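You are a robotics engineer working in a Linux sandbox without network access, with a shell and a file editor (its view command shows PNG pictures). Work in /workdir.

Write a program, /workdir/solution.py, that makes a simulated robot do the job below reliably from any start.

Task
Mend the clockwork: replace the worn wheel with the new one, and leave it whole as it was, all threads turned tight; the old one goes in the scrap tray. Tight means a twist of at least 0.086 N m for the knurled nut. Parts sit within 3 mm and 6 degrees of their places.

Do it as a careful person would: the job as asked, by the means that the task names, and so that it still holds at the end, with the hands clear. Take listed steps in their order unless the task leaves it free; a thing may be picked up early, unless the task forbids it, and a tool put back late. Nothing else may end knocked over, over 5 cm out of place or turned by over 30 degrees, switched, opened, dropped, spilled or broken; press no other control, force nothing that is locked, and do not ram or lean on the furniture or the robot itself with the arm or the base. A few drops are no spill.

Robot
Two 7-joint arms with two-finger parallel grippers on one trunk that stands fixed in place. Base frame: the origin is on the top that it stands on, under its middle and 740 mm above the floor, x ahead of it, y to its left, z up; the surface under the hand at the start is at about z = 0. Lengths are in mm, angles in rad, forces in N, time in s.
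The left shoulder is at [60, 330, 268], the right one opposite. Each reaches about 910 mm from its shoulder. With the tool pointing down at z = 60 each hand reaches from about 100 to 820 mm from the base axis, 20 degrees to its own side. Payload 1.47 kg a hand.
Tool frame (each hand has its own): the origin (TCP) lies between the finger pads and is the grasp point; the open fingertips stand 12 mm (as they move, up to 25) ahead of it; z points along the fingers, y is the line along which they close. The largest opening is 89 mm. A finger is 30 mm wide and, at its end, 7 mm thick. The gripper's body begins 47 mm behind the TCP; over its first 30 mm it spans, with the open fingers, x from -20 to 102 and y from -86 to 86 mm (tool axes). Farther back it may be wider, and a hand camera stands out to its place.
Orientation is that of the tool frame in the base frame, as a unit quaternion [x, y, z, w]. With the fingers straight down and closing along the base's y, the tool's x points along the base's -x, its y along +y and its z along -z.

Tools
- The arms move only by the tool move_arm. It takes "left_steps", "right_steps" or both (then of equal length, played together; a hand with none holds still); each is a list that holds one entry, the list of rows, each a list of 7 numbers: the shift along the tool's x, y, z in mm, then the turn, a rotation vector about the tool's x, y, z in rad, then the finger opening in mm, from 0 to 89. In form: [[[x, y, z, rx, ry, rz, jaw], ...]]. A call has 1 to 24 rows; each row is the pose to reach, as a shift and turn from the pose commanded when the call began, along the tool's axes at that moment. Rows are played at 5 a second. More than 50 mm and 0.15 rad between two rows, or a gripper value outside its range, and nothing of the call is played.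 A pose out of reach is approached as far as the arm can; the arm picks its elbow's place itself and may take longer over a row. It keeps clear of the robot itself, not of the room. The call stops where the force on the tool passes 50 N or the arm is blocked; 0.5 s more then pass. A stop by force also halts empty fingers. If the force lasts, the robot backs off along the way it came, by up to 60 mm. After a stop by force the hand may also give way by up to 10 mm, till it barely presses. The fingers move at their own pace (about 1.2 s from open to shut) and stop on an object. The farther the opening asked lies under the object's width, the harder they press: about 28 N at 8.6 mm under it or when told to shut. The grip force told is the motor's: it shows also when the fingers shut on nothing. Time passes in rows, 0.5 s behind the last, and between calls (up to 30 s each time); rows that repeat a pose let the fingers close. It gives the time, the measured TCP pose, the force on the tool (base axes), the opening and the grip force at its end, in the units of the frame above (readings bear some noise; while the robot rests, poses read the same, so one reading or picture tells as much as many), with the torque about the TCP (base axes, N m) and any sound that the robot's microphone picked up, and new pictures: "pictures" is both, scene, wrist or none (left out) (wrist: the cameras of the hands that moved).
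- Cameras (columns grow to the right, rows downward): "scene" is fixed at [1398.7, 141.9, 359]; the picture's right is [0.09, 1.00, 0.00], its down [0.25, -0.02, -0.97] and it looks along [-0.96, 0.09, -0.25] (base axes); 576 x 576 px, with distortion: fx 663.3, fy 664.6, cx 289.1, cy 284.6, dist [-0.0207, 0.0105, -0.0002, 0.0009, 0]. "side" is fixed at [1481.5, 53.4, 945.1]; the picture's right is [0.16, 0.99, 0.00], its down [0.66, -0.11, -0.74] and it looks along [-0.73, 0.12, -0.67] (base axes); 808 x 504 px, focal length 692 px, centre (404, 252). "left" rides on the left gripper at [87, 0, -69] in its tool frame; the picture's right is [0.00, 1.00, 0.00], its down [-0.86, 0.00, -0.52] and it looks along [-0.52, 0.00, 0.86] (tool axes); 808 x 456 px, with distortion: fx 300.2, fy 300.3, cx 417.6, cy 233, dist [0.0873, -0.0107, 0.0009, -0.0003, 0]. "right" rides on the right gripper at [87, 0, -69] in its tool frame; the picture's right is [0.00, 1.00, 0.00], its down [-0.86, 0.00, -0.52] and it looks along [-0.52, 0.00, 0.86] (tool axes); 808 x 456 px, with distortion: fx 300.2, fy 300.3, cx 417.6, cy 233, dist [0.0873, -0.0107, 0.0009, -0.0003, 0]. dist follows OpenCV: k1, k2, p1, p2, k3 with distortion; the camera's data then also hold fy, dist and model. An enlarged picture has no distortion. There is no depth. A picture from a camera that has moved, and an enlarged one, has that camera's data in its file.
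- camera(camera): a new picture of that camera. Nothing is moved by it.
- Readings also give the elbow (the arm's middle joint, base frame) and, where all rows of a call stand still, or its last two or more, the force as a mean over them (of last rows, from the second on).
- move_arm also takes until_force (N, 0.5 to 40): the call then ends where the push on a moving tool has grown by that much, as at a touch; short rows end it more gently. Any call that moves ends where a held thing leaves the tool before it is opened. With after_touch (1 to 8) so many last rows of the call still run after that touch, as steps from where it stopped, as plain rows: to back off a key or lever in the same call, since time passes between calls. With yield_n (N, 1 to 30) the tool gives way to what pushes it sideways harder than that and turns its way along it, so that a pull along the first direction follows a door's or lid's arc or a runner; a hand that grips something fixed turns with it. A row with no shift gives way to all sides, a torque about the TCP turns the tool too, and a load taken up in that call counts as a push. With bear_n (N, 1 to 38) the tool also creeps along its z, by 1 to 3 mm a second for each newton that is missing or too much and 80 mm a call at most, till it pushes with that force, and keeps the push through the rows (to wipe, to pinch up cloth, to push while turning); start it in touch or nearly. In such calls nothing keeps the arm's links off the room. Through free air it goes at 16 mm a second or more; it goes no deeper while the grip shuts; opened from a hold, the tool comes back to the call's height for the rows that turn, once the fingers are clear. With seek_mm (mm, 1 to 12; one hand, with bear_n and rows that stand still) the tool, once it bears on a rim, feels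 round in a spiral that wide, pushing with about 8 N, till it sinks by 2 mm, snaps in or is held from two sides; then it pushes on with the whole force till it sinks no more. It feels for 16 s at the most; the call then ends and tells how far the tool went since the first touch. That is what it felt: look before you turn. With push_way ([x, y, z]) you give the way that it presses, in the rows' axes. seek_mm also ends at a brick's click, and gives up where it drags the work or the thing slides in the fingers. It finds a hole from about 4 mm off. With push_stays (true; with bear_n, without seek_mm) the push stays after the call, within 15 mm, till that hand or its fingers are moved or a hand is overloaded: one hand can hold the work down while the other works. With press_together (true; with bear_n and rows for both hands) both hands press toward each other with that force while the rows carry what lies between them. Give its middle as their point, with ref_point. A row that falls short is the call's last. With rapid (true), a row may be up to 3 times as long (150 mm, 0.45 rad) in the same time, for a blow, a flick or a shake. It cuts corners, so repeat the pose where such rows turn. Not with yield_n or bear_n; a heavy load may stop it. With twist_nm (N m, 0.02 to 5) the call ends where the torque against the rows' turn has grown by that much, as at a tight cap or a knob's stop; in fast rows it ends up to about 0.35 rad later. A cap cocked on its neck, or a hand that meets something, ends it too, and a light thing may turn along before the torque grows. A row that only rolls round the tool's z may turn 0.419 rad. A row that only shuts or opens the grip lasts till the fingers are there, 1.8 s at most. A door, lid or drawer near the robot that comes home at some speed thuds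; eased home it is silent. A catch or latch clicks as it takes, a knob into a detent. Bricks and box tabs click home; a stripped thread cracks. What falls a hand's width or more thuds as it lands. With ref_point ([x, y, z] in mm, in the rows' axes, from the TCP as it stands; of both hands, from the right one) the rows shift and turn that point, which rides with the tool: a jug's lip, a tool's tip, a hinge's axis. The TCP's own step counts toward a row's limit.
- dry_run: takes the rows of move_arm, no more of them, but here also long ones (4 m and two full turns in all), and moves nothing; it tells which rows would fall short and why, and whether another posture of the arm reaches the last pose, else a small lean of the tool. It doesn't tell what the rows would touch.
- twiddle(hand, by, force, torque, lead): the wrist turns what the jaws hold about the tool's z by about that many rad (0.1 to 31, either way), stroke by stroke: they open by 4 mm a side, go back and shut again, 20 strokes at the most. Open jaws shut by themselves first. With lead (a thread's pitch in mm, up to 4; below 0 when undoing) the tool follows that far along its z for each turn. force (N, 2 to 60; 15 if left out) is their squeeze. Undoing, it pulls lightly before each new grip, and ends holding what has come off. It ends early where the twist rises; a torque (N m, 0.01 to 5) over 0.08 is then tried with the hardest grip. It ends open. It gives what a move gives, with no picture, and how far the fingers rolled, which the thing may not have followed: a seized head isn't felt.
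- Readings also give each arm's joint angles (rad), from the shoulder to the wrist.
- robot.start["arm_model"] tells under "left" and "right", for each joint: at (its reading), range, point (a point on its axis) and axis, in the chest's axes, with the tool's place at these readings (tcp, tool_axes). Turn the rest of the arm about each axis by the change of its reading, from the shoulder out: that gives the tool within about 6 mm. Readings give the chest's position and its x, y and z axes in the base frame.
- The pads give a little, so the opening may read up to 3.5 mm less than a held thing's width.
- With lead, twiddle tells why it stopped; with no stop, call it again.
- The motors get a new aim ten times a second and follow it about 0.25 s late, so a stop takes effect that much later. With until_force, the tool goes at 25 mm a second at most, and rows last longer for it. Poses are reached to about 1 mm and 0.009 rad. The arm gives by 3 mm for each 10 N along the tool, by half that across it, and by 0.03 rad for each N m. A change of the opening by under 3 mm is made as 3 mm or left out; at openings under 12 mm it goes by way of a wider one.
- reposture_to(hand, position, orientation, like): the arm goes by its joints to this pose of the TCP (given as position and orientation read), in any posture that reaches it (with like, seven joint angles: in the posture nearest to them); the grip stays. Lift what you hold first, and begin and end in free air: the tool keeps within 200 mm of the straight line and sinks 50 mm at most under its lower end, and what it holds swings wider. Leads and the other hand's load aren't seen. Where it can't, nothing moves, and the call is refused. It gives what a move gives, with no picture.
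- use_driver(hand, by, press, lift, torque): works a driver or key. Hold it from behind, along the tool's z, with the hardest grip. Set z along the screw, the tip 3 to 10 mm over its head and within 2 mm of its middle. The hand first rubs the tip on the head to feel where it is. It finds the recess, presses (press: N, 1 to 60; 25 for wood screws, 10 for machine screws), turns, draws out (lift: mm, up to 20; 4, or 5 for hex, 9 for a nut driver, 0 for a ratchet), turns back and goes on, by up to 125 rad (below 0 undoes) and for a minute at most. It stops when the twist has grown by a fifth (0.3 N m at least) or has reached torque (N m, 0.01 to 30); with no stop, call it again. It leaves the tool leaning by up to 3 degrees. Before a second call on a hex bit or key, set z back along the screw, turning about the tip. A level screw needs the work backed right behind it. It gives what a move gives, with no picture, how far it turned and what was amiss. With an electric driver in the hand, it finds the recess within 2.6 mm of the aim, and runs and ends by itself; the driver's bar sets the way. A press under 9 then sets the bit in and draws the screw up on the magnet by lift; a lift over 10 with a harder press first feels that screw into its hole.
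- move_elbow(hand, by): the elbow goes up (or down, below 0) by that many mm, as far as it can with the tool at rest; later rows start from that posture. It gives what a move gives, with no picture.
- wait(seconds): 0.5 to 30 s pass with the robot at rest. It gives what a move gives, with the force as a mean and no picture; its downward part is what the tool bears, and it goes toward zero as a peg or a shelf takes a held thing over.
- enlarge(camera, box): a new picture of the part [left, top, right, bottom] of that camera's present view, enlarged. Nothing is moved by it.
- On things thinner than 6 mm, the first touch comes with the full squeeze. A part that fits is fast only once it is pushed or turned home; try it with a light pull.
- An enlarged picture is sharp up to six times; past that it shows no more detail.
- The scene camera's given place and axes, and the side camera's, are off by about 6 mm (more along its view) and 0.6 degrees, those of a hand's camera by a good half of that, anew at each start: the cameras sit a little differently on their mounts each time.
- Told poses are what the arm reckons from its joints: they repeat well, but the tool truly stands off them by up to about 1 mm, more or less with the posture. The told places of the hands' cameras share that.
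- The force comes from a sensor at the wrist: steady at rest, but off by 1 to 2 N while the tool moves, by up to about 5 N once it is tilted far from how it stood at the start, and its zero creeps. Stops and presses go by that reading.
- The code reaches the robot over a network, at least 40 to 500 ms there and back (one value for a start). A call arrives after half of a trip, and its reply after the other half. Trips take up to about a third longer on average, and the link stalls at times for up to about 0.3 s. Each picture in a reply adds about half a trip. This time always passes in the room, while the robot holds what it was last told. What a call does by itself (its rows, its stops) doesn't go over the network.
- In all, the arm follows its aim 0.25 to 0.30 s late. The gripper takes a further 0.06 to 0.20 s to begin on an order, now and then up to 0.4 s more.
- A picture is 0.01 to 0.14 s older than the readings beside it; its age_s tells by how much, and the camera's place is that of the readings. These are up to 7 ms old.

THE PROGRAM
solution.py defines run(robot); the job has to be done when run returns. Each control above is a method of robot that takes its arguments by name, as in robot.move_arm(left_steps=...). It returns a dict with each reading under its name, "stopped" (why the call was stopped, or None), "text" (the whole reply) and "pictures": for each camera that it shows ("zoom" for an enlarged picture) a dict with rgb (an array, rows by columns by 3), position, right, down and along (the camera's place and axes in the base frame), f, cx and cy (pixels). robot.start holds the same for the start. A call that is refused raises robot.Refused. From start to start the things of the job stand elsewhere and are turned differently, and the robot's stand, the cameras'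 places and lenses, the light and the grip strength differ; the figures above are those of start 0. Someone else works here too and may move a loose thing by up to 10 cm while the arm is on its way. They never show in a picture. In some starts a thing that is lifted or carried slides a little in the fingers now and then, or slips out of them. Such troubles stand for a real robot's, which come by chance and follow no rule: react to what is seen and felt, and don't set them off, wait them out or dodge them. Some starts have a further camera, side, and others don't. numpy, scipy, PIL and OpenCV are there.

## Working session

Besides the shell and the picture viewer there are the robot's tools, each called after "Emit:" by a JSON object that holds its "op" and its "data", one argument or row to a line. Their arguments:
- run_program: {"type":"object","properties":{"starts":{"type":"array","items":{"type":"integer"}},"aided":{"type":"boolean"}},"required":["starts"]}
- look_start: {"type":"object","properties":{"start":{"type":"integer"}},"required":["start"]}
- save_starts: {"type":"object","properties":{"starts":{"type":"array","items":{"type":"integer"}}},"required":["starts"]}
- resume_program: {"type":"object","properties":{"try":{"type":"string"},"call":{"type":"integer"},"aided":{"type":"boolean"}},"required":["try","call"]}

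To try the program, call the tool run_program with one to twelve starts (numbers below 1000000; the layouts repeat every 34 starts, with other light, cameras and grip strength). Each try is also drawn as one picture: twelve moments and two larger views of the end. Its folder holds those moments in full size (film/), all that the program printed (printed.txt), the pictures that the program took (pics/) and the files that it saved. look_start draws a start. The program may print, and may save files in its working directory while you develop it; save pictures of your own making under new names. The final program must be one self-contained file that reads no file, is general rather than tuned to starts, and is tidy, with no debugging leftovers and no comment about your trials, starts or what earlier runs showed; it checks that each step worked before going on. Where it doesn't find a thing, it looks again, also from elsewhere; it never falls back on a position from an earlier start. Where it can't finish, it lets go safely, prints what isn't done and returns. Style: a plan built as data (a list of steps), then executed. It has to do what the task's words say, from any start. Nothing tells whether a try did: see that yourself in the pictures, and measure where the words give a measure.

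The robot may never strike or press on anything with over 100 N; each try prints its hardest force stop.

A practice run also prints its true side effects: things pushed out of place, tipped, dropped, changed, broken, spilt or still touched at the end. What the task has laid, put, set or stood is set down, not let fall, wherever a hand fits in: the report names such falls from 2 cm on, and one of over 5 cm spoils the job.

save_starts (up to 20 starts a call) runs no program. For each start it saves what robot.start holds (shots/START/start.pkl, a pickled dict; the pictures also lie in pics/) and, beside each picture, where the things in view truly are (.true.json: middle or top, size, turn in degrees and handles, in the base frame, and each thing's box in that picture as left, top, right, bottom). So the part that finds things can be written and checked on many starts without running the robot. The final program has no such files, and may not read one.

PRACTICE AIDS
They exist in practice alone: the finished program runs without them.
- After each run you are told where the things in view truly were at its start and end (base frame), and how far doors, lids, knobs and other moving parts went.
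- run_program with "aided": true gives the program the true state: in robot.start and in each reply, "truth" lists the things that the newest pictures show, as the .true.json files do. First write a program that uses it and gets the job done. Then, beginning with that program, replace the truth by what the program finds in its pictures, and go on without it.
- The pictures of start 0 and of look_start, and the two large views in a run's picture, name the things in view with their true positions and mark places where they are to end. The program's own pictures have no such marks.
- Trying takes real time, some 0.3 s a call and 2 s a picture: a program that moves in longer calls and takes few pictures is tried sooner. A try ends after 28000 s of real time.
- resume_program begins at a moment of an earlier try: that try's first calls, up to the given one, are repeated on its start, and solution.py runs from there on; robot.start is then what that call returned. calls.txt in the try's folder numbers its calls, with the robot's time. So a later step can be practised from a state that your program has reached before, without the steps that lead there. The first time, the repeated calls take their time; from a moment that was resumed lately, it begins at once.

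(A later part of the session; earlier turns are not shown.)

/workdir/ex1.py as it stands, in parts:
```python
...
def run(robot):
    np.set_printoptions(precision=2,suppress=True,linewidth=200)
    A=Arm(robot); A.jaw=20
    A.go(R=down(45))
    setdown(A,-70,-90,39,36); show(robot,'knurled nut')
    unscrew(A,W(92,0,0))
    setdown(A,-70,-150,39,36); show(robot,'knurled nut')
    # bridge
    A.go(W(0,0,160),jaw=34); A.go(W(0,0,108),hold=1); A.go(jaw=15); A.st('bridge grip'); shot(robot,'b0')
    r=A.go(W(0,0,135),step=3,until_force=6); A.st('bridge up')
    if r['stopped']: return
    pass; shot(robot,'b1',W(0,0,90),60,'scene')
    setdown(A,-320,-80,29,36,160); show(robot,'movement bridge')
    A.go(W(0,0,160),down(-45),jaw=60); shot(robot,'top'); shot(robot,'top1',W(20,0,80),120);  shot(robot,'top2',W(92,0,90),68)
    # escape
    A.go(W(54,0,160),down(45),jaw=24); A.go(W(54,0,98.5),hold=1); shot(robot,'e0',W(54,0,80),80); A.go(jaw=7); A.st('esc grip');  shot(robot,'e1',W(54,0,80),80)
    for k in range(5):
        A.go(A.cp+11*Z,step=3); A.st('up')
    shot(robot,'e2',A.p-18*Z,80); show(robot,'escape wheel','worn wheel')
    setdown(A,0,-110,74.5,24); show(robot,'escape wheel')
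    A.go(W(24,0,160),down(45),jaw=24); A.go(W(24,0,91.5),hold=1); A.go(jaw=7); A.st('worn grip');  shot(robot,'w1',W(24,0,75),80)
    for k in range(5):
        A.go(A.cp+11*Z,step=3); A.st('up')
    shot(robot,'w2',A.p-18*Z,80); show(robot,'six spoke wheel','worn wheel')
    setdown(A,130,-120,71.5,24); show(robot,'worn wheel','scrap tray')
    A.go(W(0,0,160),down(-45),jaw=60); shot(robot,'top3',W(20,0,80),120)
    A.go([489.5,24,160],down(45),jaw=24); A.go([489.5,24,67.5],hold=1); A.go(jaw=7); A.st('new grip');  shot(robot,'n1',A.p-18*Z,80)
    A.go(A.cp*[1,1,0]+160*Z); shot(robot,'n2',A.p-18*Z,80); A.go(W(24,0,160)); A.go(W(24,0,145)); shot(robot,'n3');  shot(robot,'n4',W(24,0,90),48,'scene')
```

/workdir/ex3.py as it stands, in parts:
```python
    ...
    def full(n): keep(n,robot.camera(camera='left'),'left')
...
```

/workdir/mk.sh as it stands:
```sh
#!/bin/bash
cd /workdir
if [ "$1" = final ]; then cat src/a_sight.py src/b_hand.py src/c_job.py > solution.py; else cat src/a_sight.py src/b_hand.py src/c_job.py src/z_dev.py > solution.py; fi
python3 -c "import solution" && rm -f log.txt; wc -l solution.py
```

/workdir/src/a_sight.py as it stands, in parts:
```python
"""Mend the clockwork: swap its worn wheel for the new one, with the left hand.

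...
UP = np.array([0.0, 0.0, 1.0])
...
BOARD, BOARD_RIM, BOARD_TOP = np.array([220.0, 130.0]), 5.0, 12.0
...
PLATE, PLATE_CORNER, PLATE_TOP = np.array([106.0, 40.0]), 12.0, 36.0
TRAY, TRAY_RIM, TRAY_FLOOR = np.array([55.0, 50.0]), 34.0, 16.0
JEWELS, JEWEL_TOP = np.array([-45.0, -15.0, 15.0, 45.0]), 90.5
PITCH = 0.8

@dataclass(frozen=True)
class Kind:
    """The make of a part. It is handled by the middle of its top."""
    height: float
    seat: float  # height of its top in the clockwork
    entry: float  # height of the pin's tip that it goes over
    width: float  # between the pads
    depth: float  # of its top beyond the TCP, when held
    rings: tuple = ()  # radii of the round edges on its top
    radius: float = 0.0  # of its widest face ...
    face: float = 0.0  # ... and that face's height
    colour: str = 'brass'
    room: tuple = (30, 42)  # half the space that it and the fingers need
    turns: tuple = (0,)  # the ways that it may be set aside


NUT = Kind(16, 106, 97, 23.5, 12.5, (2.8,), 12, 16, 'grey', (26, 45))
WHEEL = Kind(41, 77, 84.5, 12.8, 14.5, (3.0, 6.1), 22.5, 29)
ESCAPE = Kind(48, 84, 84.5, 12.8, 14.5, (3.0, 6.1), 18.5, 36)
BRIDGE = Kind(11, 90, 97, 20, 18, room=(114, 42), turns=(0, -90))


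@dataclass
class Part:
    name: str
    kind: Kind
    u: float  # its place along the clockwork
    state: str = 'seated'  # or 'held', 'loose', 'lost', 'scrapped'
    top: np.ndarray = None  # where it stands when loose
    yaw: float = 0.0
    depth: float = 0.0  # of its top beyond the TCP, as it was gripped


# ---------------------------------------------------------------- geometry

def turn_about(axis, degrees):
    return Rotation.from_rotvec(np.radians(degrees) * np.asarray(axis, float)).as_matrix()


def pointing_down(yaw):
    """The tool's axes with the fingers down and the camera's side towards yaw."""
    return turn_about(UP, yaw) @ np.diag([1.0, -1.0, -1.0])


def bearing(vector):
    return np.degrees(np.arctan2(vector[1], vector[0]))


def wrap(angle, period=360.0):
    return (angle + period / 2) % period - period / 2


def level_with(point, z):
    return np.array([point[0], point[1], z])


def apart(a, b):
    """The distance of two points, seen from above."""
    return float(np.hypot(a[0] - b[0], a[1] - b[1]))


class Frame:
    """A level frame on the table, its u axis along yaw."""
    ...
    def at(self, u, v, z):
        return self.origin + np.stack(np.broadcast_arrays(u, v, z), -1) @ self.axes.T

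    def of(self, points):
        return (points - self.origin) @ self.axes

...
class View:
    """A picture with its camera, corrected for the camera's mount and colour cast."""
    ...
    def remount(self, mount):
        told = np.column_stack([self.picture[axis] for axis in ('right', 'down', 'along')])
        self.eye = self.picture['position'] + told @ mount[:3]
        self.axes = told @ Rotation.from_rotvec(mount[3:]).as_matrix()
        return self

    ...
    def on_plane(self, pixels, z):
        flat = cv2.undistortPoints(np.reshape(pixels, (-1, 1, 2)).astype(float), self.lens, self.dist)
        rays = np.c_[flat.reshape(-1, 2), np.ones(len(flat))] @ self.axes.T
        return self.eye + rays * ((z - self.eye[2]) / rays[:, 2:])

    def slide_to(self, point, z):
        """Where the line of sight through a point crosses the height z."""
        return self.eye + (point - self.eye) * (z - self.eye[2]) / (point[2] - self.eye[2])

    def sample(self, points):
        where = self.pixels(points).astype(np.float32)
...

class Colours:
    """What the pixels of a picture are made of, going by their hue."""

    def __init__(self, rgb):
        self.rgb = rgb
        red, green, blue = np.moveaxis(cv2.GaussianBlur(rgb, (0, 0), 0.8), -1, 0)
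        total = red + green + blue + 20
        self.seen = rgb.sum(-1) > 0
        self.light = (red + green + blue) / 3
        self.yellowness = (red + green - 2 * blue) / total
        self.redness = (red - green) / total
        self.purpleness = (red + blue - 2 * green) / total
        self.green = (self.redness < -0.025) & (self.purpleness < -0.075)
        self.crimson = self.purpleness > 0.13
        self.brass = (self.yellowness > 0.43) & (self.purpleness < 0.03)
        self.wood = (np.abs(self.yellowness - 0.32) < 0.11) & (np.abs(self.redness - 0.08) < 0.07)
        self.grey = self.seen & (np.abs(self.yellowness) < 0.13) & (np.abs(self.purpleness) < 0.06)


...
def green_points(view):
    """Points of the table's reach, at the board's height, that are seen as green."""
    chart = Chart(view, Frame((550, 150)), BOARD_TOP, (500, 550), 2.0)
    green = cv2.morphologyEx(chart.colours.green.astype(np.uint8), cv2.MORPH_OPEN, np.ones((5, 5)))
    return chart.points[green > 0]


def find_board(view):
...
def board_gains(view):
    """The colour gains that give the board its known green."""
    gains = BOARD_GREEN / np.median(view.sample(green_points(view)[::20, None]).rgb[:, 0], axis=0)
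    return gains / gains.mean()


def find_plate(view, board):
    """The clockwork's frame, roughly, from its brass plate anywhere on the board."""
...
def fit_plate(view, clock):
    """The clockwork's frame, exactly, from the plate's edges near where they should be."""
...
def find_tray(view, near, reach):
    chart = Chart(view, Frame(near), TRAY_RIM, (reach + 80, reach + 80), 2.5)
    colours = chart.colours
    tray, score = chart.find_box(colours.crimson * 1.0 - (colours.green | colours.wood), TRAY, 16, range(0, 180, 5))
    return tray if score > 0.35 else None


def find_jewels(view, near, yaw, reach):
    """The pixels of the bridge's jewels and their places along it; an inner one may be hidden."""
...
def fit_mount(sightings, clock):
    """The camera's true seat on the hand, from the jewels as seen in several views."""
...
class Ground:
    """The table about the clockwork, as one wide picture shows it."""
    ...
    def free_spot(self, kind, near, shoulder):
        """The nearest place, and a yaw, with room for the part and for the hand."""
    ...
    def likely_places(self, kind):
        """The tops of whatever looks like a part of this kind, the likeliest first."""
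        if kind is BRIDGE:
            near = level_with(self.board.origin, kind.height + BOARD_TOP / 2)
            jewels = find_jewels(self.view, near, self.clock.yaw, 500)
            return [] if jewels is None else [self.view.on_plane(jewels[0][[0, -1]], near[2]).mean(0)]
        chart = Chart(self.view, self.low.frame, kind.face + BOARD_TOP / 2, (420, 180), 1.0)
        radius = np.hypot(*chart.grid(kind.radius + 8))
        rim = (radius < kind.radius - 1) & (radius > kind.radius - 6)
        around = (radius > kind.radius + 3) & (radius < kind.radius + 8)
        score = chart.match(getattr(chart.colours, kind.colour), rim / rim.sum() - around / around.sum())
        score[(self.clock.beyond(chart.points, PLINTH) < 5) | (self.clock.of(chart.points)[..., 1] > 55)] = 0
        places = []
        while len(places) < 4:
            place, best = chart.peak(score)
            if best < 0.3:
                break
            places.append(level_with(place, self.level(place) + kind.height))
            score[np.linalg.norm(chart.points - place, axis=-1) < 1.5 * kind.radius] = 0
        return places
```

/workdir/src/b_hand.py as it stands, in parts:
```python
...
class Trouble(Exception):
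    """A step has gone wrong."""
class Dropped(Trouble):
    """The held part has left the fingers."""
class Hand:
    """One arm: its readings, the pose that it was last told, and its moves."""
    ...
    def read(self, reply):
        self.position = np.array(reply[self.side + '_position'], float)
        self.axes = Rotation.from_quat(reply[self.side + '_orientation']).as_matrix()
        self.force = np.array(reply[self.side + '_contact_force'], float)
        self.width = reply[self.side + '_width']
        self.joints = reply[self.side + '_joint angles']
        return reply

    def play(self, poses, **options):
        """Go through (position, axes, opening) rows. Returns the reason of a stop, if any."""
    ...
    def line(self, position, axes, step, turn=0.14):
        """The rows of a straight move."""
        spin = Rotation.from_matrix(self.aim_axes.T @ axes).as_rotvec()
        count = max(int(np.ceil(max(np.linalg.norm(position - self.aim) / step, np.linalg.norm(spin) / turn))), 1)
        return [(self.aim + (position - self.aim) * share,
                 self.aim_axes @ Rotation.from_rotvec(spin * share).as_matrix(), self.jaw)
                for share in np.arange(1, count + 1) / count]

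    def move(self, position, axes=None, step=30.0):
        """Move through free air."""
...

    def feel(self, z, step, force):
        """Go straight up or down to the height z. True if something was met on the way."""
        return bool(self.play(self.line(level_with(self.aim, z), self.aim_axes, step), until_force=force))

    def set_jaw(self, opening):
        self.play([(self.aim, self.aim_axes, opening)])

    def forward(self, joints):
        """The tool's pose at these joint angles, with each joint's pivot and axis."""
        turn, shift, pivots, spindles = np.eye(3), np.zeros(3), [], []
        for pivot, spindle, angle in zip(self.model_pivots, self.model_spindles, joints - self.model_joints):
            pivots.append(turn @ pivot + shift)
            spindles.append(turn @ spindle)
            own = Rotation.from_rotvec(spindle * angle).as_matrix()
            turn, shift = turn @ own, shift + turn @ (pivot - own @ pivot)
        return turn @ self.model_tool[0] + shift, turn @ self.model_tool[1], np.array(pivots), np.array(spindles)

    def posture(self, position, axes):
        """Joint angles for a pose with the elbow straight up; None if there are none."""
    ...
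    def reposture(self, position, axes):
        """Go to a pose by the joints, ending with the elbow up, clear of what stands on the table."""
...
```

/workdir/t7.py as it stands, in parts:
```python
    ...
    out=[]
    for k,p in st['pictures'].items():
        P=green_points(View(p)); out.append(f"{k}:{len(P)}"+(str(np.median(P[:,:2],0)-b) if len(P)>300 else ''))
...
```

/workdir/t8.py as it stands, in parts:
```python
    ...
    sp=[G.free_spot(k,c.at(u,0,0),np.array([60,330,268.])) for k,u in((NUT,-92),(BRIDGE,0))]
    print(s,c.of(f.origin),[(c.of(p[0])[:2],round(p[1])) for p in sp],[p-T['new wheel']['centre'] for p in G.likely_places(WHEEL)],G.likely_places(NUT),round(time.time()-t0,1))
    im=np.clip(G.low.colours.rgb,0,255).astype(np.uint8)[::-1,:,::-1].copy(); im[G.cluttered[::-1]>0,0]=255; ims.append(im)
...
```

```bash
cd /workdir && cp -r src src_v1 && python3 - <<'E'
import re
a=open('src/a_sight.py').read()
old=a[a.index('@dataclass(frozen=True)\nclass Kind'):a.index('# ---------------------------------------------------------------- geometry')]
new='''@dataclass(frozen=True)
class Kind:
    """The make of a part. It is handled by the middle of its top."""
    drums: tuple  # its round sections: radius, and the depths of both faces under the top
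    seat: float  # height of its top in the clockwork
    entry: float  # height of the tip of the pin that it goes over
    width: float  # between the pads
    depth: float  # of its top beyond the TCP, when held
    rings: tuple = ()  # radii of the round edges on its top
    colour: str = 'brass'
    room: tuple = (30, 42)  # half the space that it and the fingers need
    turns: tuple = (0,)  # the ways that it may be set aside

    @property
    def height(self):
        return self.drums[-1][-1]

    @property
    def radius(self):
        return max(self.drums)[0]

    @property
    def waist(self):
        """Depth of the middle of its widest section."""
        return np.mean(max(self.drums)[1:])

    def outline(self, top, up):
        """Points round both edges of each section, with its top here and its axis this way."""
        across = np.linalg.svd(up[None])[2][1:]
        angles = np.radians(np.arange(0, 360, 15))
        circle = np.c_[np.cos(angles), np.sin(angles)] @ across
        return np.array([[top - depth * up + radius * circle for depth in depths]
                         for radius, *depths in self.drums])


NUT = Kind(((12, 0, 16),), 106, 97, 23.5, 12.5, (2.8,), 'grey', (26, 45))
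WHEEL = Kind(((6.5, 0, 12), (22.5, 12, 16), (7.5, 16, 41)), 77, 84.5, 12.8, 14.5, (3.0, 6.1))
ESCAPE = Kind(((6.5, 0, 12), (18.5, 12, 16), (7.5, 16, 48)), 84, 84.5, 12.8, 14.5, (3.0, 6.1))
BRIDGE = Kind(((10, 0, 11),), 90, 97, 20, 18, room=(114, 42), turns=(0, -90))


@dataclass
class Pin:
    """A part's place in the clockwork, as (u, v). Both are measured anew when it is taken off."""
    seen: tuple  # where its top shows from above
    held: tuple = None  # where its top shows between the fingers


@dataclass
class Part:
    name: str
    kind: Kind
    pin: Pin
    state: str = 'seated'  # or 'held', 'loose', 'dropped', 'scrapped'
    top: np.ndarray = None  # where it last stood when loose
    yaw: float = 0.0


@dataclass
class Hold:
    """A part between the fingers: its top and its axis in the tool's frame, and the opening."""
    part: Part
    top: np.ndarray
    up: np.ndarray
    width: float

    def outline(self, axes):
        return self.part.kind.outline(axes @ self.top, axes @ self.up).reshape(-1, 3)


'''
a=a.replace(old,new)
a=a.replace("kind.face + BOARD_TOP / 2","kind.height - kind.waist + BOARD_TOP / 2")
open('src/a_sight.py','w').write(a)

b=open('src/b_hand.py').read()
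b=b.replace("""        self.width = reply[self.side + '_width']
""","""        self.twist = reply[self.side + '_wrist_torque'][2]
        self.width = reply[self.side + '_width']
""")
b=b.replace('''    def feel(self, z, step, force):''','''    def nudge(self, shift, turn=0.0):
        """Shift the aim a little, and turn it about the upright."""
        self.play([(self.aim + shift, turn_about(UP, turn) @ self.aim_axes, self.jaw)])

    def feel(self, z, step, force):''')
b=b.replace('''    def forward(self, joints):''','''    def follow_pin(self, z, rest):
        """Slide the load along its pin to the height z, giving way sideways.

        `rest` is the force as read in free air. True if the way stays barred.
        """
        stops = 0
        while abs(z - self.aim[2]) > 0.5 and stops < 3:
            push = level_with(self.force - rest, 0)
            if np.linalg.norm(push) > 1:
                self.nudge(np.clip(0.2 * push, -0.8, 0.8))
            stops += self.feel(self.aim[2] + np.clip(z - self.aim[2], -12, 12), 2.5, 7)
        return stops == 3

    def forward(self, joints):''')
open('src/b_hand.py','w').write(b)
E
cat > src/c_job.py <<'E'


# --------------------------------------------------------------------- job

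CLEAR = 112.0  # what is carried passes above this height
ROOM = 10.5  # the fingers open by this much about a part, and are told to shut by as much under it
STROKE = 170.0  # a turn of the wrist that keeps the camera on the free side
TIGHT = 0.1  # N m, with a margin over what is asked
MISSES = [(0, 0), (0, 0), (-1.2, 0), (1.2, 0), (0, 1.2), (0, -1.2)]
SURVEY_VIEWS = [(-30, -110), (-130, -140), (50, -140)]
JEWEL_VIEWS = [(-40, -20, 250, -90), (40, -20, 250, 0), (4, 0, 160, 0),
               (4, 0, 160, -90), (4, 0, 160, -180), (4, 0, 250, -180)]


class Job:
    def __init__(self, robot):
        self.robot, self.hand = robot, Hand(robot, 'left')
        arbor = Pin((24, 0))
        self.parts = {part.name: part for part in (
            Part('near nut', NUT, Pin((-92, 0))), Part('far nut', NUT, Pin((92, 0))),
            Part('bridge', BRIDGE, Pin((0, 0))), Part('escape wheel', ESCAPE, Pin((54, 0))),
            Part('worn wheel', WHEEL, arbor), Part('new wheel', WHEEL, arbor, 'loose'))}
        self.mount, self.gains = np.zeros(6), np.ones(3)
        self.board = self.clock = self.tray = self.ground = self.hold = None
        self.first_view = View(robot.start['pictures']['left']), self.hand.position, self.hand.axes

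    # Looking

    def look(self):
        return View(self.robot.camera(camera='left')['pictures']['left'], self.mount, self.gains)

    def zoom(self, centre, half, yaw=0.0):
        """An enlarged picture of a level rectangle."""
        view, position, axes = self.first_view
        u, v = np.array([[-1, 1, 1, -1], [-1, -1, 1, 1]]) * np.reshape(half, (2, 1))
        corners = (Frame(centre, yaw).at(u, v, centre[2]) - self.hand.position) @ self.hand.axes
        pixels = view.remount(self.mount).pixels(corners @ axes.T + position)
        size = np.array(view.rgb.shape[1::-1])
        span = size * np.clip((np.ptp(pixels, axis=0) / size).max(), 1 / 6, 1)
        low = np.clip((pixels.min(0) + pixels.max(0) - span) / 2, 0, size - span)
        reply = self.robot.enlarge(camera='left', box=np.r_[low, np.minimum(low + span, size)].tolist())
        return View(reply['pictures']['zoom'], self.mount, self.gains)

    def sight(self, kind, near, reach):
        """The top of an upright part, taken to be level with `near`; None if it isn't there."""
        yaw = bearing(self.hand.axes[:, 0])
        if kind is BRIDGE:
            view = self.zoom(near, (JEWELS[-1] + reach + 5, reach + 5), yaw)
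            level = near[2] + JEWEL_TOP - kind.seat
            jewels = find_jewels(view, level_with(near, level), yaw, reach)
            if jewels is None:
                return None
            way, top = np.polyfit(jewels[1], view.on_plane(jewels[0], level), 1)
            return Sighting(level_with(top, near[2]), bearing(way), view.eye)
        view = self.zoom(near, (reach + 8, reach + 8), yaw)
        top, score = find_rings(view, near, kind.rings, reach)
        return Sighting(top, self.clock.yaw, view.eye) if score > (0.6 if kind is NUT else 0.4) else None

    def survey(self, views=SURVEY_VIEWS):
        """Look over the whole work from high up."""
        for u, v in views:
            self.travel(self.clock.at(u, v, 340), self.clock.yaw - 90)
            if self.take_in(self.look()):
                return
        raise Trouble('the board and the clockwork are not to be seen')

    def take_in(self, view):
        board = find_board(view)
        clock = board and find_plate(view, board)
        if not clock:
            return False
        known = self.clock
        if not known or apart(clock.origin, known.origin) > 4 or abs(wrap(clock.yaw - known.yaw)) > 2:
            self.clock = clock
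        self.board, self.ground = board, Ground(view, board, self.clock)
        self.tray = find_tray(view, board.origin, 280)
        return True

    def track_clock(self):
        """Measure the clockwork's place anew, since it is loose."""
        for u in (19, 10, 28):
            self.travel(self.clock.at(u, 0, max(self.clear_height(), 150)), self.clock.yaw)
            clock = fit_plate(self.look(), self.clock)
            if clock:
                self.clock = clock
                return
            self.survey()
        raise Trouble("the clockwork's plate is not to be seen")

    def sight_on_pin(self, part):
        """The top of a part that is on its pin, however high; None if it isn't there."""
        self.track_clock()
        seat = self.clock.at(*part.pin.seen, part.kind.seat)
        self.travel(seat + 55 * UP, self.clock.yaw)
        found = self.sight(part.kind, seat, 10)
        if not found:
            return None
        rise = (seat - found.top)[:2] @ found.slant[:2] / (found.slant[:2] @ found.slant[:2])
        top = found.top + rise * found.slant
        if apart(top, seat) > 2.5 or rise < -3:
            return None
        return top if rise > 2 else found.top

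    def pinpoint(self, part):
        """Look at a loose part from two heights, for its exact place. False if it doesn't stand there."""
        kind, top, yaw, sightings = part.kind, part.top, part.yaw, []
        for height, reach in ((115, 22), (55, 8)):
            self.travel(top + height * UP, yaw)
            found = self.sight(kind, top, reach)
            if not found:
                return False
            top, yaw = found.top, found.yaw
            sightings.append(found)
        first, last = sightings
        gap, closing = (last.top - first.top)[:2], (first.slant - last.slant)[:2]
        rise = gap @ closing / (closing @ closing)
        foot = top[2] + rise - kind.height
        level = min((0.0, BOARD_TOP), key=lambda z: abs(foot - z))
        if abs(foot - level) > 4.5 or np.linalg.norm(gap - rise * closing) > 1.5:
            return False
        part.top, part.yaw = top + (level + kind.height - top[2]) * last.slant, yaw
        return True

    def search(self, part):
        """Find a part that isn't where it was thought to be."""
        others = [other.top for other in self.parts.values()
                  if other.state in ('loose', 'scrapped') and other is not part and other.top is not None]
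        for view in SURVEY_VIEWS:
            self.survey([view])
            for place in self.ground.likely_places(part.kind):
                if all(apart(place, top) > 15 for top in others):
                    part.top = place
                    part.yaw = self.clock.yaw + (part.kind is BRIDGE) * wrap(part.yaw - self.clock.yaw)
                    if self.pinpoint(part):
                        part.state = 'loose'
                        return
        raise Trouble(f'the {part.name} is not to be found')

    def shift_in_hand(self):
        """How far the held part seems to have moved since it was gripped, in the tool's frame."""
        hand, hold = self.hand, self.hold
        self.check_hold()
        top = hand.position + hand.axes @ hold.top
        found = self.sight(hold.part.kind, top, 8)
        return (found.top - top) @ hand.axes if found else np.full(3, np.inf)

    # Moving and gripping

    def clear_height(self):
        """The least height of the TCP at which the hand and its load pass over everything."""
        return CLEAR - (self.hold.outline(pointing_down(0))[:, 2].min() if self.hold else -30)

    def travel(self, position, yaw, axes=None):
        """Go to a pose by way of a safe height."""
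        hand, axes = self.hand, pointing_down(yaw) if axes is None else axes
        step = 20 if self.hold else 40
        if apart(position, hand.aim) > 6 or np.abs(axes - hand.aim_axes).max() > 0.1:
            if hand.aim[2] < self.clear_height() - 2:
                hand.move(level_with(hand.aim, self.clear_height()), step=step)
            if position[2] < self.clear_height():
                hand.move(level_with(position, self.clear_height()), axes, step)
        hand.move(position, axes, step)

    def check_hold(self):
        if abs(self.hand.width - self.hold.width) > 3:
            raise Dropped(f'the {self.hold.part.name} is not between the fingers')

    def pinch(self, part, position, yaw, width, room=ROOM):
        """Come down about a part and shut the fingers on it."""
        hand = self.hand
        hand.jaw = width + room
        self.travel(position + 30 * UP, yaw)
        if hand.feel(position[2], 4, 4):
            raise Trouble(f'the fingers met something on their way to the {part.name}')
        hand.set_jaw(width - ROOM)
        if abs(hand.width - width) > 3:
            raise Trouble(f'the fingers missed the {part.name}')

    def note_hold(self, part, top):
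        """See how an upright part sits between the fingers."""
        hand = self.hand
        found = self.sight(part.kind, top, 8)
        if not found:
            raise Trouble(f'the {part.name} sits badly between the fingers')
        return Hold(part, (found.top - hand.position) @ hand.axes, UP @ hand.axes, hand.width)

    def grip(self, part, top, yaw):
        self.pinch(part, top + part.kind.depth * UP, yaw, part.kind.width)
        return self.note_hold(part, top)

    def carry(self, hold):
        self.hold, hold.part.state = hold, 'held'

    def release(self, state=None):
        """Open the fingers and draw them back."""
        hand = self.hand
        hand.set_jaw(min(max(hand.width + ROOM, hand.jaw), 89))
        if self.hold:
            self.hold.part.state, self.hold = state, None
        hand.move(hand.aim - 35 * hand.aim_axes[:, 2], step=12)

    def take(self, part):
        """Get a part into the hand, from wherever it is."""
        self.hand.jaw = part.kind.width + ROOM
        if part.state in ('seated', 'dropped'):
            top = self.sight_on_pin(part)
            if top is not None:
                part.state = 'seated'
                return self.take_off(part, top)
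            part.state = 'dropped'
        if part.state == 'dropped' or part.top is None or not self.pinpoint(part):
            self.search(part)
        self.carry(self.grip(part, part.top, part.yaw))
        self.hand.move(self.hand.aim + 15 * UP, step=5)

    def take_off(self, part, top):
        """Draw or unscrew a part off its pin. The first time, this teaches where the pin is."""
        hand, kind = self.hand, part.kind
        rest = hand.force
        hold = self.grip(part, top, self.clock.yaw)
        if part.pin.held is None:
            part.pin.seen = self.clock.of(top)[:2]
            part.pin.held = self.clock.of(hand.position + hand.axes @ hold.top)[:2]
        if kind is NUT:
            self.unscrew(part)
            return self.carry(self.note_hold(part, hand.position - kind.depth * UP))
        self.carry(hold)
        if hand.follow_pin(kind.entry + 4 + kind.height + kind.depth, rest):
            hand.follow_pin(kind.seat + kind.depth, rest)
            self.release('seated')
            raise Trouble(f'the {part.name} is stuck on its pin')

    def lower(self, spot, axes):
        """Lower the held part till it rests on this spot."""
        hand, hold = self.hand, self.hold
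        outline = hold.outline(axes)
        goal = spot - level_with(outline.mean(0), outline[:, 2].min())
        self.travel(goal + 55 * UP, None, axes)
        self.check_hold()
        if not hand.feel(goal[2] + 12, 4, 3):
            hand.feel(goal[2] - 5, 1.2, 3)
        early = hand.position[2] - goal[2]
        if early > 12 or early > 3 and np.linalg.norm(self.shift_in_hand()) < early / 2:
            hand.move(goal + 55 * UP, step=10)
            raise Trouble(f'something is in the way of the {hold.part.name}')
        hold.part.top = level_with(hand.position + axes @ hold.top, spot[2] + hold.part.kind.height)
        hold.part.yaw = bearing(axes[:, 0])

    def park(self):
        """Stand the held part on a free spot."""
        part = self.hold.part
        spot = self.ground.free_spot(part.kind, self.clock.at(*part.pin.seen, 0), self.hand.shoulder)
        if spot is None:
            raise Trouble(f'there is no room for the {part.name}')
        self.lower(level_with(spot[0], self.ground.level(spot[0])), pointing_down(spot[1]))
        self.release('loose')

    def enter(self, part):
        """Set the held part over the tip of its pin, feeling round for it if need be."""
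        hand, hold, kind = self.hand, self.hold, part.kind
        tip = kind.entry + kind.height + kind.depth
        for attempt, miss in enumerate(MISSES):
            pin = self.clock.at(*(part.pin.held + miss), 0)
            axes = pointing_down(self.clock.yaw)
            self.travel(level_with(pin, tip + 12), None, axes)
            shift = self.shift_in_hand()
            if np.linalg.norm(shift) > (2.5 if attempt else 1.2):
                raise Trouble(f'the {part.name} has slid between the fingers')
            foot = hold.top + shift - kind.height * hold.up
            for _ in range(2):
                error = level_with(pin - hand.position - hand.axes @ foot, 0)
                hand.nudge(error - 4 * UP, wrap(self.clock.yaw - bearing(hand.axes[:, 0])) / 2)
            rest = hand.force
            met = hand.feel(tip - 7, 0.7 if kind is NUT else 1.2, 3)
            depth = kind.entry - (hand.position + hand.axes @ foot)[2]
            if (1.2 < depth < 4) if kind is NUT else (not met or depth > 4):
                return rest
            hand.move(level_with(hand.aim, tip + 12), step=5)
        raise Trouble(f'the {part.name} does not go over its pin')

    def slide_home(self, part, rest):
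        hand, kind = self.hand, part.kind
        home = kind.seat - (hand.axes @ self.hold.top)[2]
        if not hand.follow_pin(home + 4, rest):
            hand.feel(home - 3, 1, 5)
        high = hand.position[2] - home
        if high > 2 and high - np.linalg.norm(self.shift_in_hand()) > 2:
            hand.follow_pin(kind.entry + 4 + kind.height + kind.depth, rest)
            raise Trouble(f'the {part.name} does not go down to its seat')

    # Threads

    def regrip(self, part, centre, yaw):
        """Let go of a nut, roll the wrist to this yaw and grip it again."""
        hand = self.hand
        wide, axes = part.kind.width + ROOM, pointing_down(yaw)
        rows = [(hand.aim, hand.aim_axes, wide), (centre, hand.aim_axes, wide)]
        rows += [(centre, rolled, wide) for _, rolled, _ in hand.line(centre, axes, 40, 0.38)]
        hand.play(rows + [(centre, axes, part.kind.width - ROOM)])
        if abs(hand.width - part.kind.width) > 3:
            raise Trouble(f'the {part.name} is not between the fingers')

    def roll(self, angle, rise, **options):
        """Turn the gripped nut. Returns whether the turn was stopped, and a better guess of its axis."""
        hand = self.hand
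        centre = hand.aim + rise * UP
        stopped = hand.play(hand.line(centre, turn_about(UP, angle) @ hand.aim_axes, 40, 0.38), **options)
        return bool(stopped), centre + np.clip(0.08 * level_with(hand.force, 0), -0.4, 0.4)

    def unscrew(self, part):
        hand, lead = self.hand, PITCH * STROKE / 360
        centre = hand.aim
        for _ in range(24):
            self.regrip(part, centre, self.clock.yaw - STROKE)
            _, centre = self.roll(STROKE, lead)
            if centre[2] > NUT.seat + NUT.depth + 3.2:
                if not hand.feel(centre[2] + 6, 1, 2):
                    return
                hand.play([(centre, hand.aim_axes, hand.jaw)])
        raise Trouble(f'the {part.name} does not come off')

    def screw_down(self, part):
        """Turn a nut that sits on its stud till it is tight."""
        hand, lead = self.hand, PITCH * STROKE / 360
        centre, lowest = hand.aim, NUT.seat + NUT.depth - 1
        part.state, self.hold = 'seated', None
        for _ in range(24):
            met, centre = self.roll(-STROKE, -lead if centre[2] > lowest else 0, twist_nm=TIGHT)
            self.regrip(part, centre, self.clock.yaw)
            if met and centre[2] < lowest + 2.5:
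                break
        # A stop by twist rocks the wrist back, so the last stroke runs on till the pads slip.
        for _ in range(6):
            _, centre = self.roll(-STROKE, 0)
            twist = hand.twist
            hand.set_jaw(NUT.width + ROOM)
            if twist - hand.twist >= TIGHT:
                return
            self.regrip(part, centre, self.clock.yaw)
        raise Trouble(f'the {part.name} does not get tight')

    # The steps of the plan

    def get_ready(self):
        """Swing the right arm aside, and find the work with the left hand's camera."""
        hand, other = self.hand, Hand(self.robot, 'right')
        arm = other.aim - other.shoulder
        swing = min(-15 - bearing(arm), 0)
        turns = [turn_about(UP, angle) for angle in np.linspace(0, swing, int(-swing / 3) + 2)[1:]]
        other.play([(other.shoulder + turn @ arm, turn @ other.aim_axes, other.jaw) for turn in turns])
        hand.move(level_with(hand.aim, max(hand.aim[2], 350)))
        green = np.vstack([green_points(View(picture)) for picture in self.robot.start['pictures'].values()])
        guesses = [np.median(green, axis=0)] if len(green) > 1000 else []
        for guess in guesses + [(x, y) for y in (150, -50, 300) for x in (450, 620)]:
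            position = level_with(guess, 340)
            while hand.posture(position, pointing_down(-45)) is None:
                position += 0.05 * level_with(hand.shoulder - position, 0)
            hand.reposture(position, pointing_down(-45))
            view = self.look()
            if find_board(view):
                self.gains = self.gains * board_gains(view)
                if self.take_in(View(view.picture, self.mount, self.gains)):
                    return
        raise Trouble('the clockwork is not to be found')

    def calibrate(self):
        """Learn how the camera truly sits on the hand."""
        sightings = []
        for u, v, z, turn in JEWEL_VIEWS:
            self.travel(self.clock.at(u, v, z), self.clock.yaw + turn)
            middle = self.clock.at(0, 0, JEWEL_TOP)
            view = self.zoom(middle, (JEWELS[-1] + 20, 20), self.clock.yaw)
            jewels = find_jewels(view, middle, self.clock.yaw, 25)
            if jewels:
                sightings.append((view, *jewels))
        fit = len(sightings) >= 5 and fit_mount(sightings, self.clock)
        if not fit:
            self.survey()
            raise Trouble("the bridge's jewels are not seen well enough")
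        self.mount, self.clock = fit

    def set_aside(self, name):
        part = self.parts[name]
        if part.state != 'loose':
            self.survey()
            self.take(part)
            self.park()

    def scrap(self, name):
        part, hand = self.parts[name], self.hand
        self.survey()
        if not self.tray:
            raise Trouble('the scrap tray is not to be found')
        self.take(part)
        inward = level_with(hand.shoulder - self.tray.origin, 0)
        inward /= np.linalg.norm(inward)
        spot = level_with(self.tray.origin, self.ground.level(self.tray.origin) + TRAY_FLOOR - BOARD_TOP)
        for lean in (0, 10, 15, 20, 25, 30):
            axes = turn_about(np.cross(UP, inward), lean) @ pointing_down(self.clock.yaw - 45)
            joints = hand.posture(spot + 10 * inward + 20 * UP - 35 * axes[:, 2], axes)
            if joints is not None and joints[1] < 0.85:
                break
        self.travel(level_with(spot + 10 * inward - 35 * axes[:, 2], self.clear_height()), None, axes)
        tray = find_tray(self.look(), self.tray.origin, 60)
        if not tray or apart(tray.origin, self.tray.origin) > 15:
            raise Trouble('the scrap tray has moved')
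        self.lower(spot + 10 * inward, axes)
        self.release('scrapped')

    def put_on(self, name):
        """Set a part over its pin and down on its seat; screw it tight if it is a nut."""
        part = self.parts[name]
        self.take(part)
        self.track_clock()
        rest = self.enter(part)
        if part.kind is NUT:
            self.screw_down(part)
        else:
            self.slide_home(part, rest)
        self.release('seated')
        top = self.sight_on_pin(part)
        if top is None or top[2] > part.kind.seat:
            raise Trouble(f'the {name} is not down on its seat')

    def withdraw(self):
        self.travel(self.clock.at(-30, -110, 300), self.clock.yaw - 90)

    def recover(self, trouble):
        """Free the hand after a step has gone wrong."""
        if self.hold and not isinstance(trouble, Dropped):
            self.check_hold()
            self.survey()
            self.park()
        elif self.hand.position[2] < 200:
            self.release('dropped')


PLAN = [
    ('find the clockwork', Job.get_ready),
    ('calibrate the hand camera', Job.calibrate),
    ('unscrew the near nut', Job.set_aside, 'near nut'),
    ('unscrew the far nut', Job.set_aside, 'far nut'),
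    ('lift off the bridge', Job.set_aside, 'bridge'),
    ('lift off the escape wheel', Job.set_aside, 'escape wheel'),
    ('put the worn wheel in the scrap tray', Job.scrap, 'worn wheel'),
    ('fit the new wheel', Job.put_on, 'new wheel'),
    ('refit the escape wheel', Job.put_on, 'escape wheel'),
    ('refit the bridge', Job.put_on, 'bridge'),
    ('screw the far nut tight', Job.put_on, 'far nut'),
    ('screw the near nut tight', Job.put_on, 'near nut'),
    ('take the hand clear', Job.withdraw),
]
TRIES = 5


def attempt(job, task, action, *arguments):
    """Do a step, freeing the hand and beginning anew after each trouble. True if it got done."""
    trouble = None
    for _ in range(TRIES):
        try:
            if trouble:
                job.recover(trouble)
            action(job, *arguments)
            return True
        except (Trouble, job.robot.Refused) as caught:
            print(f'{task}: {caught}')
            trouble = caught
    return False


def run(robot):
    job = Job(robot)
    for index, step in enumerate(PLAN):
        if not attempt(job, *step):
            print('Not done:', '; '.join(task for task, *_ in PLAN[index:]))
            if job.clock:
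                attempt(job, 'let go', Job.recover, None)
                attempt(job, *PLAN[-1])
            return
    print('The clockwork is mended.')
E
python3 - <<'E'
a=open('/workdir/src/a_sight.py').read()
a=a.replace('''    def slide_to(self, point, z):
        """Where the line of sight through a point crosses the height z."""
        return self.eye + (point - self.eye) * (z - self.eye[2]) / (point[2] - self.eye[2])

''','')
a=a.replace('''class Colours:''','''@dataclass
class Sighting:
    top: np.ndarray
    yaw: float
    eye: np.ndarray

    @property
    def slant(self):
        """The step along the line of sight that rises by a millimetre."""
        return (self.eye - self.top) / (self.eye[2] - self.top[2])


class Colours:''')
open('/workdir/src/a_sight.py','w').write(a)
E
cat > src/z_dev.py <<'E'


# ---- dev tail
import sys, io, time, pickle, os
np.set_printoptions(precision=2, suppress=True, linewidth=220, legacy='1.25')
_LOG = open('log.txt', 'w'); _S = {'t': 0, 'n': 0}
def _log(*a):
    print('%4d %6.1f' % (_S['n'], _S['t']), *a, file=_LOG); _LOG.flush()
def _wrap(cls, name, after):
    if not hasattr(cls, name): return
    f = getattr(cls, name)
    def g(self, *a, **k):
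        r = f(self, *a, **k)
        try: after(self, r, *a, **k)
        except Exception as e: _log('logfail', name, repr(e))
        return r
    setattr(cls, name, g)
def _rd(h, r, reply):
    _S['t'] = reply['clock']; h.reply = reply
    snd = [l for l in reply.get('text', '').split('\n') if any(w in l.lower() for w in ('sound', 'heard', 'thud', 'crack', 'click'))]
    if snd: _log('SOUND', snd)
_wrap(Hand, 'read', _rd)
def _st(h): return 'p %s e %s F %s Tz %s w %s' % (h.position, h.position - h.aim, h.force, h.twist, h.width)
_wrap(Hand, 'feel', lambda h, r, z, s, f: _log('  feel to %.1f' % z, r, _st(h)))
_wrap(Hand, 'nudge', lambda h, r, s, t=0: _log('  nudge', s, round(t, 2), _st(h)))
_wrap(Hand, 'set_jaw', lambda h, r, o: _log('  jaw %.0f' % o, _st(h), 'gf', h.reply['left_finger_force']))
_wrap(Hand, 'move', lambda h, r, *a, **k: (abs(h.joints[2]) > 0.7 or h.joints[1] > 0.85) and _log('  JOINTS', h.joints))
_wrap(Job, 'roll', lambda j, r, a, *b, **k: _log('  roll', r[0], 'yaw %.0f' % bearing(j.hand.axes[:, 0]), _st(j.hand), 'c', j.clock.of(r[1])))
_wrap(Job, 'track_clock', lambda j, r: _log(' clock', j.clock.origin[:2], round(j.clock.yaw, 2)))
_wrap(Job, 'sight', lambda j, r, k, near, *a: _log('  sight', None if r is None else (j.clock.of(r.top), (r.top - near) @ j.clock.axes, round(r.yaw, 1))))
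_wrap(Job, 'shift_in_hand', lambda j, r: _log('  shift', j.hold.part.name, r))
_wrap(Job, 'note_hold', lambda j, r, p, t: _log('  hold', p.name, r.top, 'tilt', np.degrees(r.up[:2])))
_wrap(Job, 'take_off', lambda j, r, p, t: _log(' PIN', p.name, p.pin.seen, p.pin.held))
_wrap(Job, 'sight_on_pin', lambda j, r, p: _log(' onpin', p.name, None if r is None else (j.clock.of(r), j.clock.of(r)[:2] - p.pin.seen)))
_wrap(Job, 'pinpoint', lambda j, r, p: _log(' pinpoint', p.name, r, p.top))
_wrap(Job, 'enter', lambda j, r, p: _log(' ENTERED', p.name, _st(j.hand)))
_wrap(Job, 'slide_home', lambda j, r, p, rest: _log(' HOME', p.name, 'off', j.clock.of(j.hand.position + j.hand.axes @ j.hold.top + 0.2 * level_with(j.hand.force - rest, 0)) - [*p.pin.held, p.kind.seat]))
_wrap(Job, 'lower', lambda j, r, spot, *a: _log(' lower', j.hold.part.name, j.clock.of(spot), _st(j.hand)))
_fr = find_rings
def find_rings(*a):
    r = _fr(*a); _log('   rings %.2f' % r[1]); return r
_rec = Job.recover
def _recover(j, t):
    _log('TROUBLE', repr(t), _st(j.hand)); return _rec(j, t)
Job.recover = _recover
_KINDS = dict(NUT=NUT, WHEEL=WHEEL, ESCAPE=ESCAPE, BRIDGE=BRIDGE)
def _save(j, tag):
    fr = lambda f: f and (f.origin, f.yaw)
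    d = dict(n=_S['n'], mount=j.mount, gains=j.gains, board=fr(j.board), clock=fr(j.clock), tray=fr(j.tray),
             parts={k: (p.pin.seen, p.pin.held, p.state, p.top, p.yaw) for k, p in j.parts.items()},
             aim=(j.hand.aim, j.hand.aim_axes, j.hand.jaw),
             first=({k: (v if k != 'rgb' else v.shape) for k, v in j.first_view[0].picture.items()}, j.first_view[1], j.first_view[2]))
    pickle.dump(d, open('state_%s.pkl' % tag, 'wb'))
def _load(robot, d):
    pic = dict(d['first'][0]); pic['rgb'] = np.zeros(pic['rgb'], np.uint8)
    robot.start.setdefault('pictures', {})['left'] = pic
    j = Job(robot); j.first_view = (View(pic), *d['first'][1:])
    j.mount, j.gains = d['mount'], d['gains']
    j.board, j.clock, j.tray = [d[k] and Frame(*d[k]) for k in ('board', 'clock', 'tray')]
    for k, v in d['parts'].items():
        p = j.parts[k]; p.pin.seen, p.pin.held, p.state, p.top, p.yaw = v
    j.hand.aim, j.hand.aim_axes, j.hand.jaw = d['aim']; _S['n'] = d['n']
    return j
_att = attempt
def attempt(job, *step):
    _log('STEP', step[0])
    r = _att(job, *step)
    if step in PLAN: _save(job, PLAN.index(step) + 1)
    return r
class _Proxy:
    def __init__(s, robot): s._r = robot
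    def __getattr__(s, k):
        v = getattr(s._r, k)
        if k in ('start', 'Refused'): return v
        def g(**kw):
            _S['n'] += 1; r = v(**kw)
            if r.get('stopped') and 'changed by as much' not in r['stopped'] and 'torque grew' not in r['stopped']: _log('STOP', r['stopped'])
            return r
        return g
_run = run
def run(robot):
    _run(_Proxy(robot))
E
./mk.sh; python3 -c "import numpy; print(numpy.__version__)"; python3 -m pyflakes solution.py 2>/dev/null | head
```

```text
1127 solution.py
2.3.5
```

```bash
cd /workdir && python3 - <<'E'
c=open('src/c_job.py').read()
def rep(a,b):
    global c
    assert c.count(a)==1,a
    c=c.replace(a,b)
rep("""        hand.set_jaw(min(max(hand.width + ROOM, hand.jaw), 89))
""","""        if hand.jaw < hand.width - 2:
            hand.set_jaw(hand.width + ROOM)
""")
rep("""        elif self.hand.position[2] < 200:
""","""        else:
""")
rep("""        if not found:
            return None
        rise = (seat""","""        if not found or part.pin.held is None:
            return found and found.top
        rise = (seat""")
rep("""            part.state = 'dropped'
        if part.state == 'dropped' or part.top is None or not self.pinpoint(part):
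            self.search(part)
""","""            if part.pin.held is None:
                raise Trouble(f'the {part.name} is not to be seen in the clockwork')
            part.state = 'dropped'
        if part.state == 'dropped' or not self.pinpoint(part):
            self.search(part)
""")
rep("""    def set_aside(self, name):""","""    def find_spare(self, name):
        self.search(self.parts[name])

    def set_aside(self, name):""")
rep("""    ('unscrew the near nut',""","""    ('find the new wheel', Job.find_spare, 'new wheel'),
    ('unscrew the near nut',""")
rep("""        if not self.tray:
            raise Trouble('the scrap tray is not to be found')
        self.take(part)
        inward = level_with(hand.shoulder - self.tray.origin, 0)
        inward /= np.linalg.norm(inward)
        spot = level_with(self.tray.origin, self.ground.level(self.tray.origin) + TRAY_FLOOR - BOARD_TOP)
""","""        if not self.tray:
            raise Trouble('the scrap tray is not to be found')
        middle = self.tray.origin
        self.take(part)
        inward = level_with(hand.shoulder - middle, 0) / apart(hand.shoulder, middle)
        spot = level_with(middle + 10 * inward, self.ground.level(middle) + TRAY_FLOOR)
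""")
rep("spot + 10 * inward + 20 * UP","spot + 20 * UP")
rep("level_with(spot + 10 * inward - 35","level_with(spot - 35")
rep("""        tray = find_tray(self.look(), self.tray.origin, 60)
        if not tray or apart(tray.origin, self.tray.origin) > 15:""","""        tray = find_tray(self.look(), middle, 60)
        if not tray or apart(tray.origin, middle) > 15:""")
rep("self.lower(spot + 10 * inward, axes)","self.lower(spot, axes)")
open('src/c_job.py','w').write(c)
a=open('src/a_sight.py').read()
a=a.replace("TRAY, TRAY_RIM, TRAY_FLOOR = np.array([55.0, 50.0]), 34.0, 16.0","TRAY, TRAY_RIM, TRAY_FLOOR = np.array([55.0, 50.0]), 34.0, 4.0")
open('src/a_sight.py','w').write(a)
E
grep -n TRAY_FLOOR src/*.py | cut -c1-120; ./mk.sh
```

```text
src/a_sight.py:21:TRAY, TRAY_RIM, TRAY_FLOOR = np.array([55.0, 50.0]), 34.0, 4.0
src/c_job.py:403:        spot = level_with(middle + 10 * inward, self.ground.level(middle) + TRAY_FLOOR)
1134 solution.py
```

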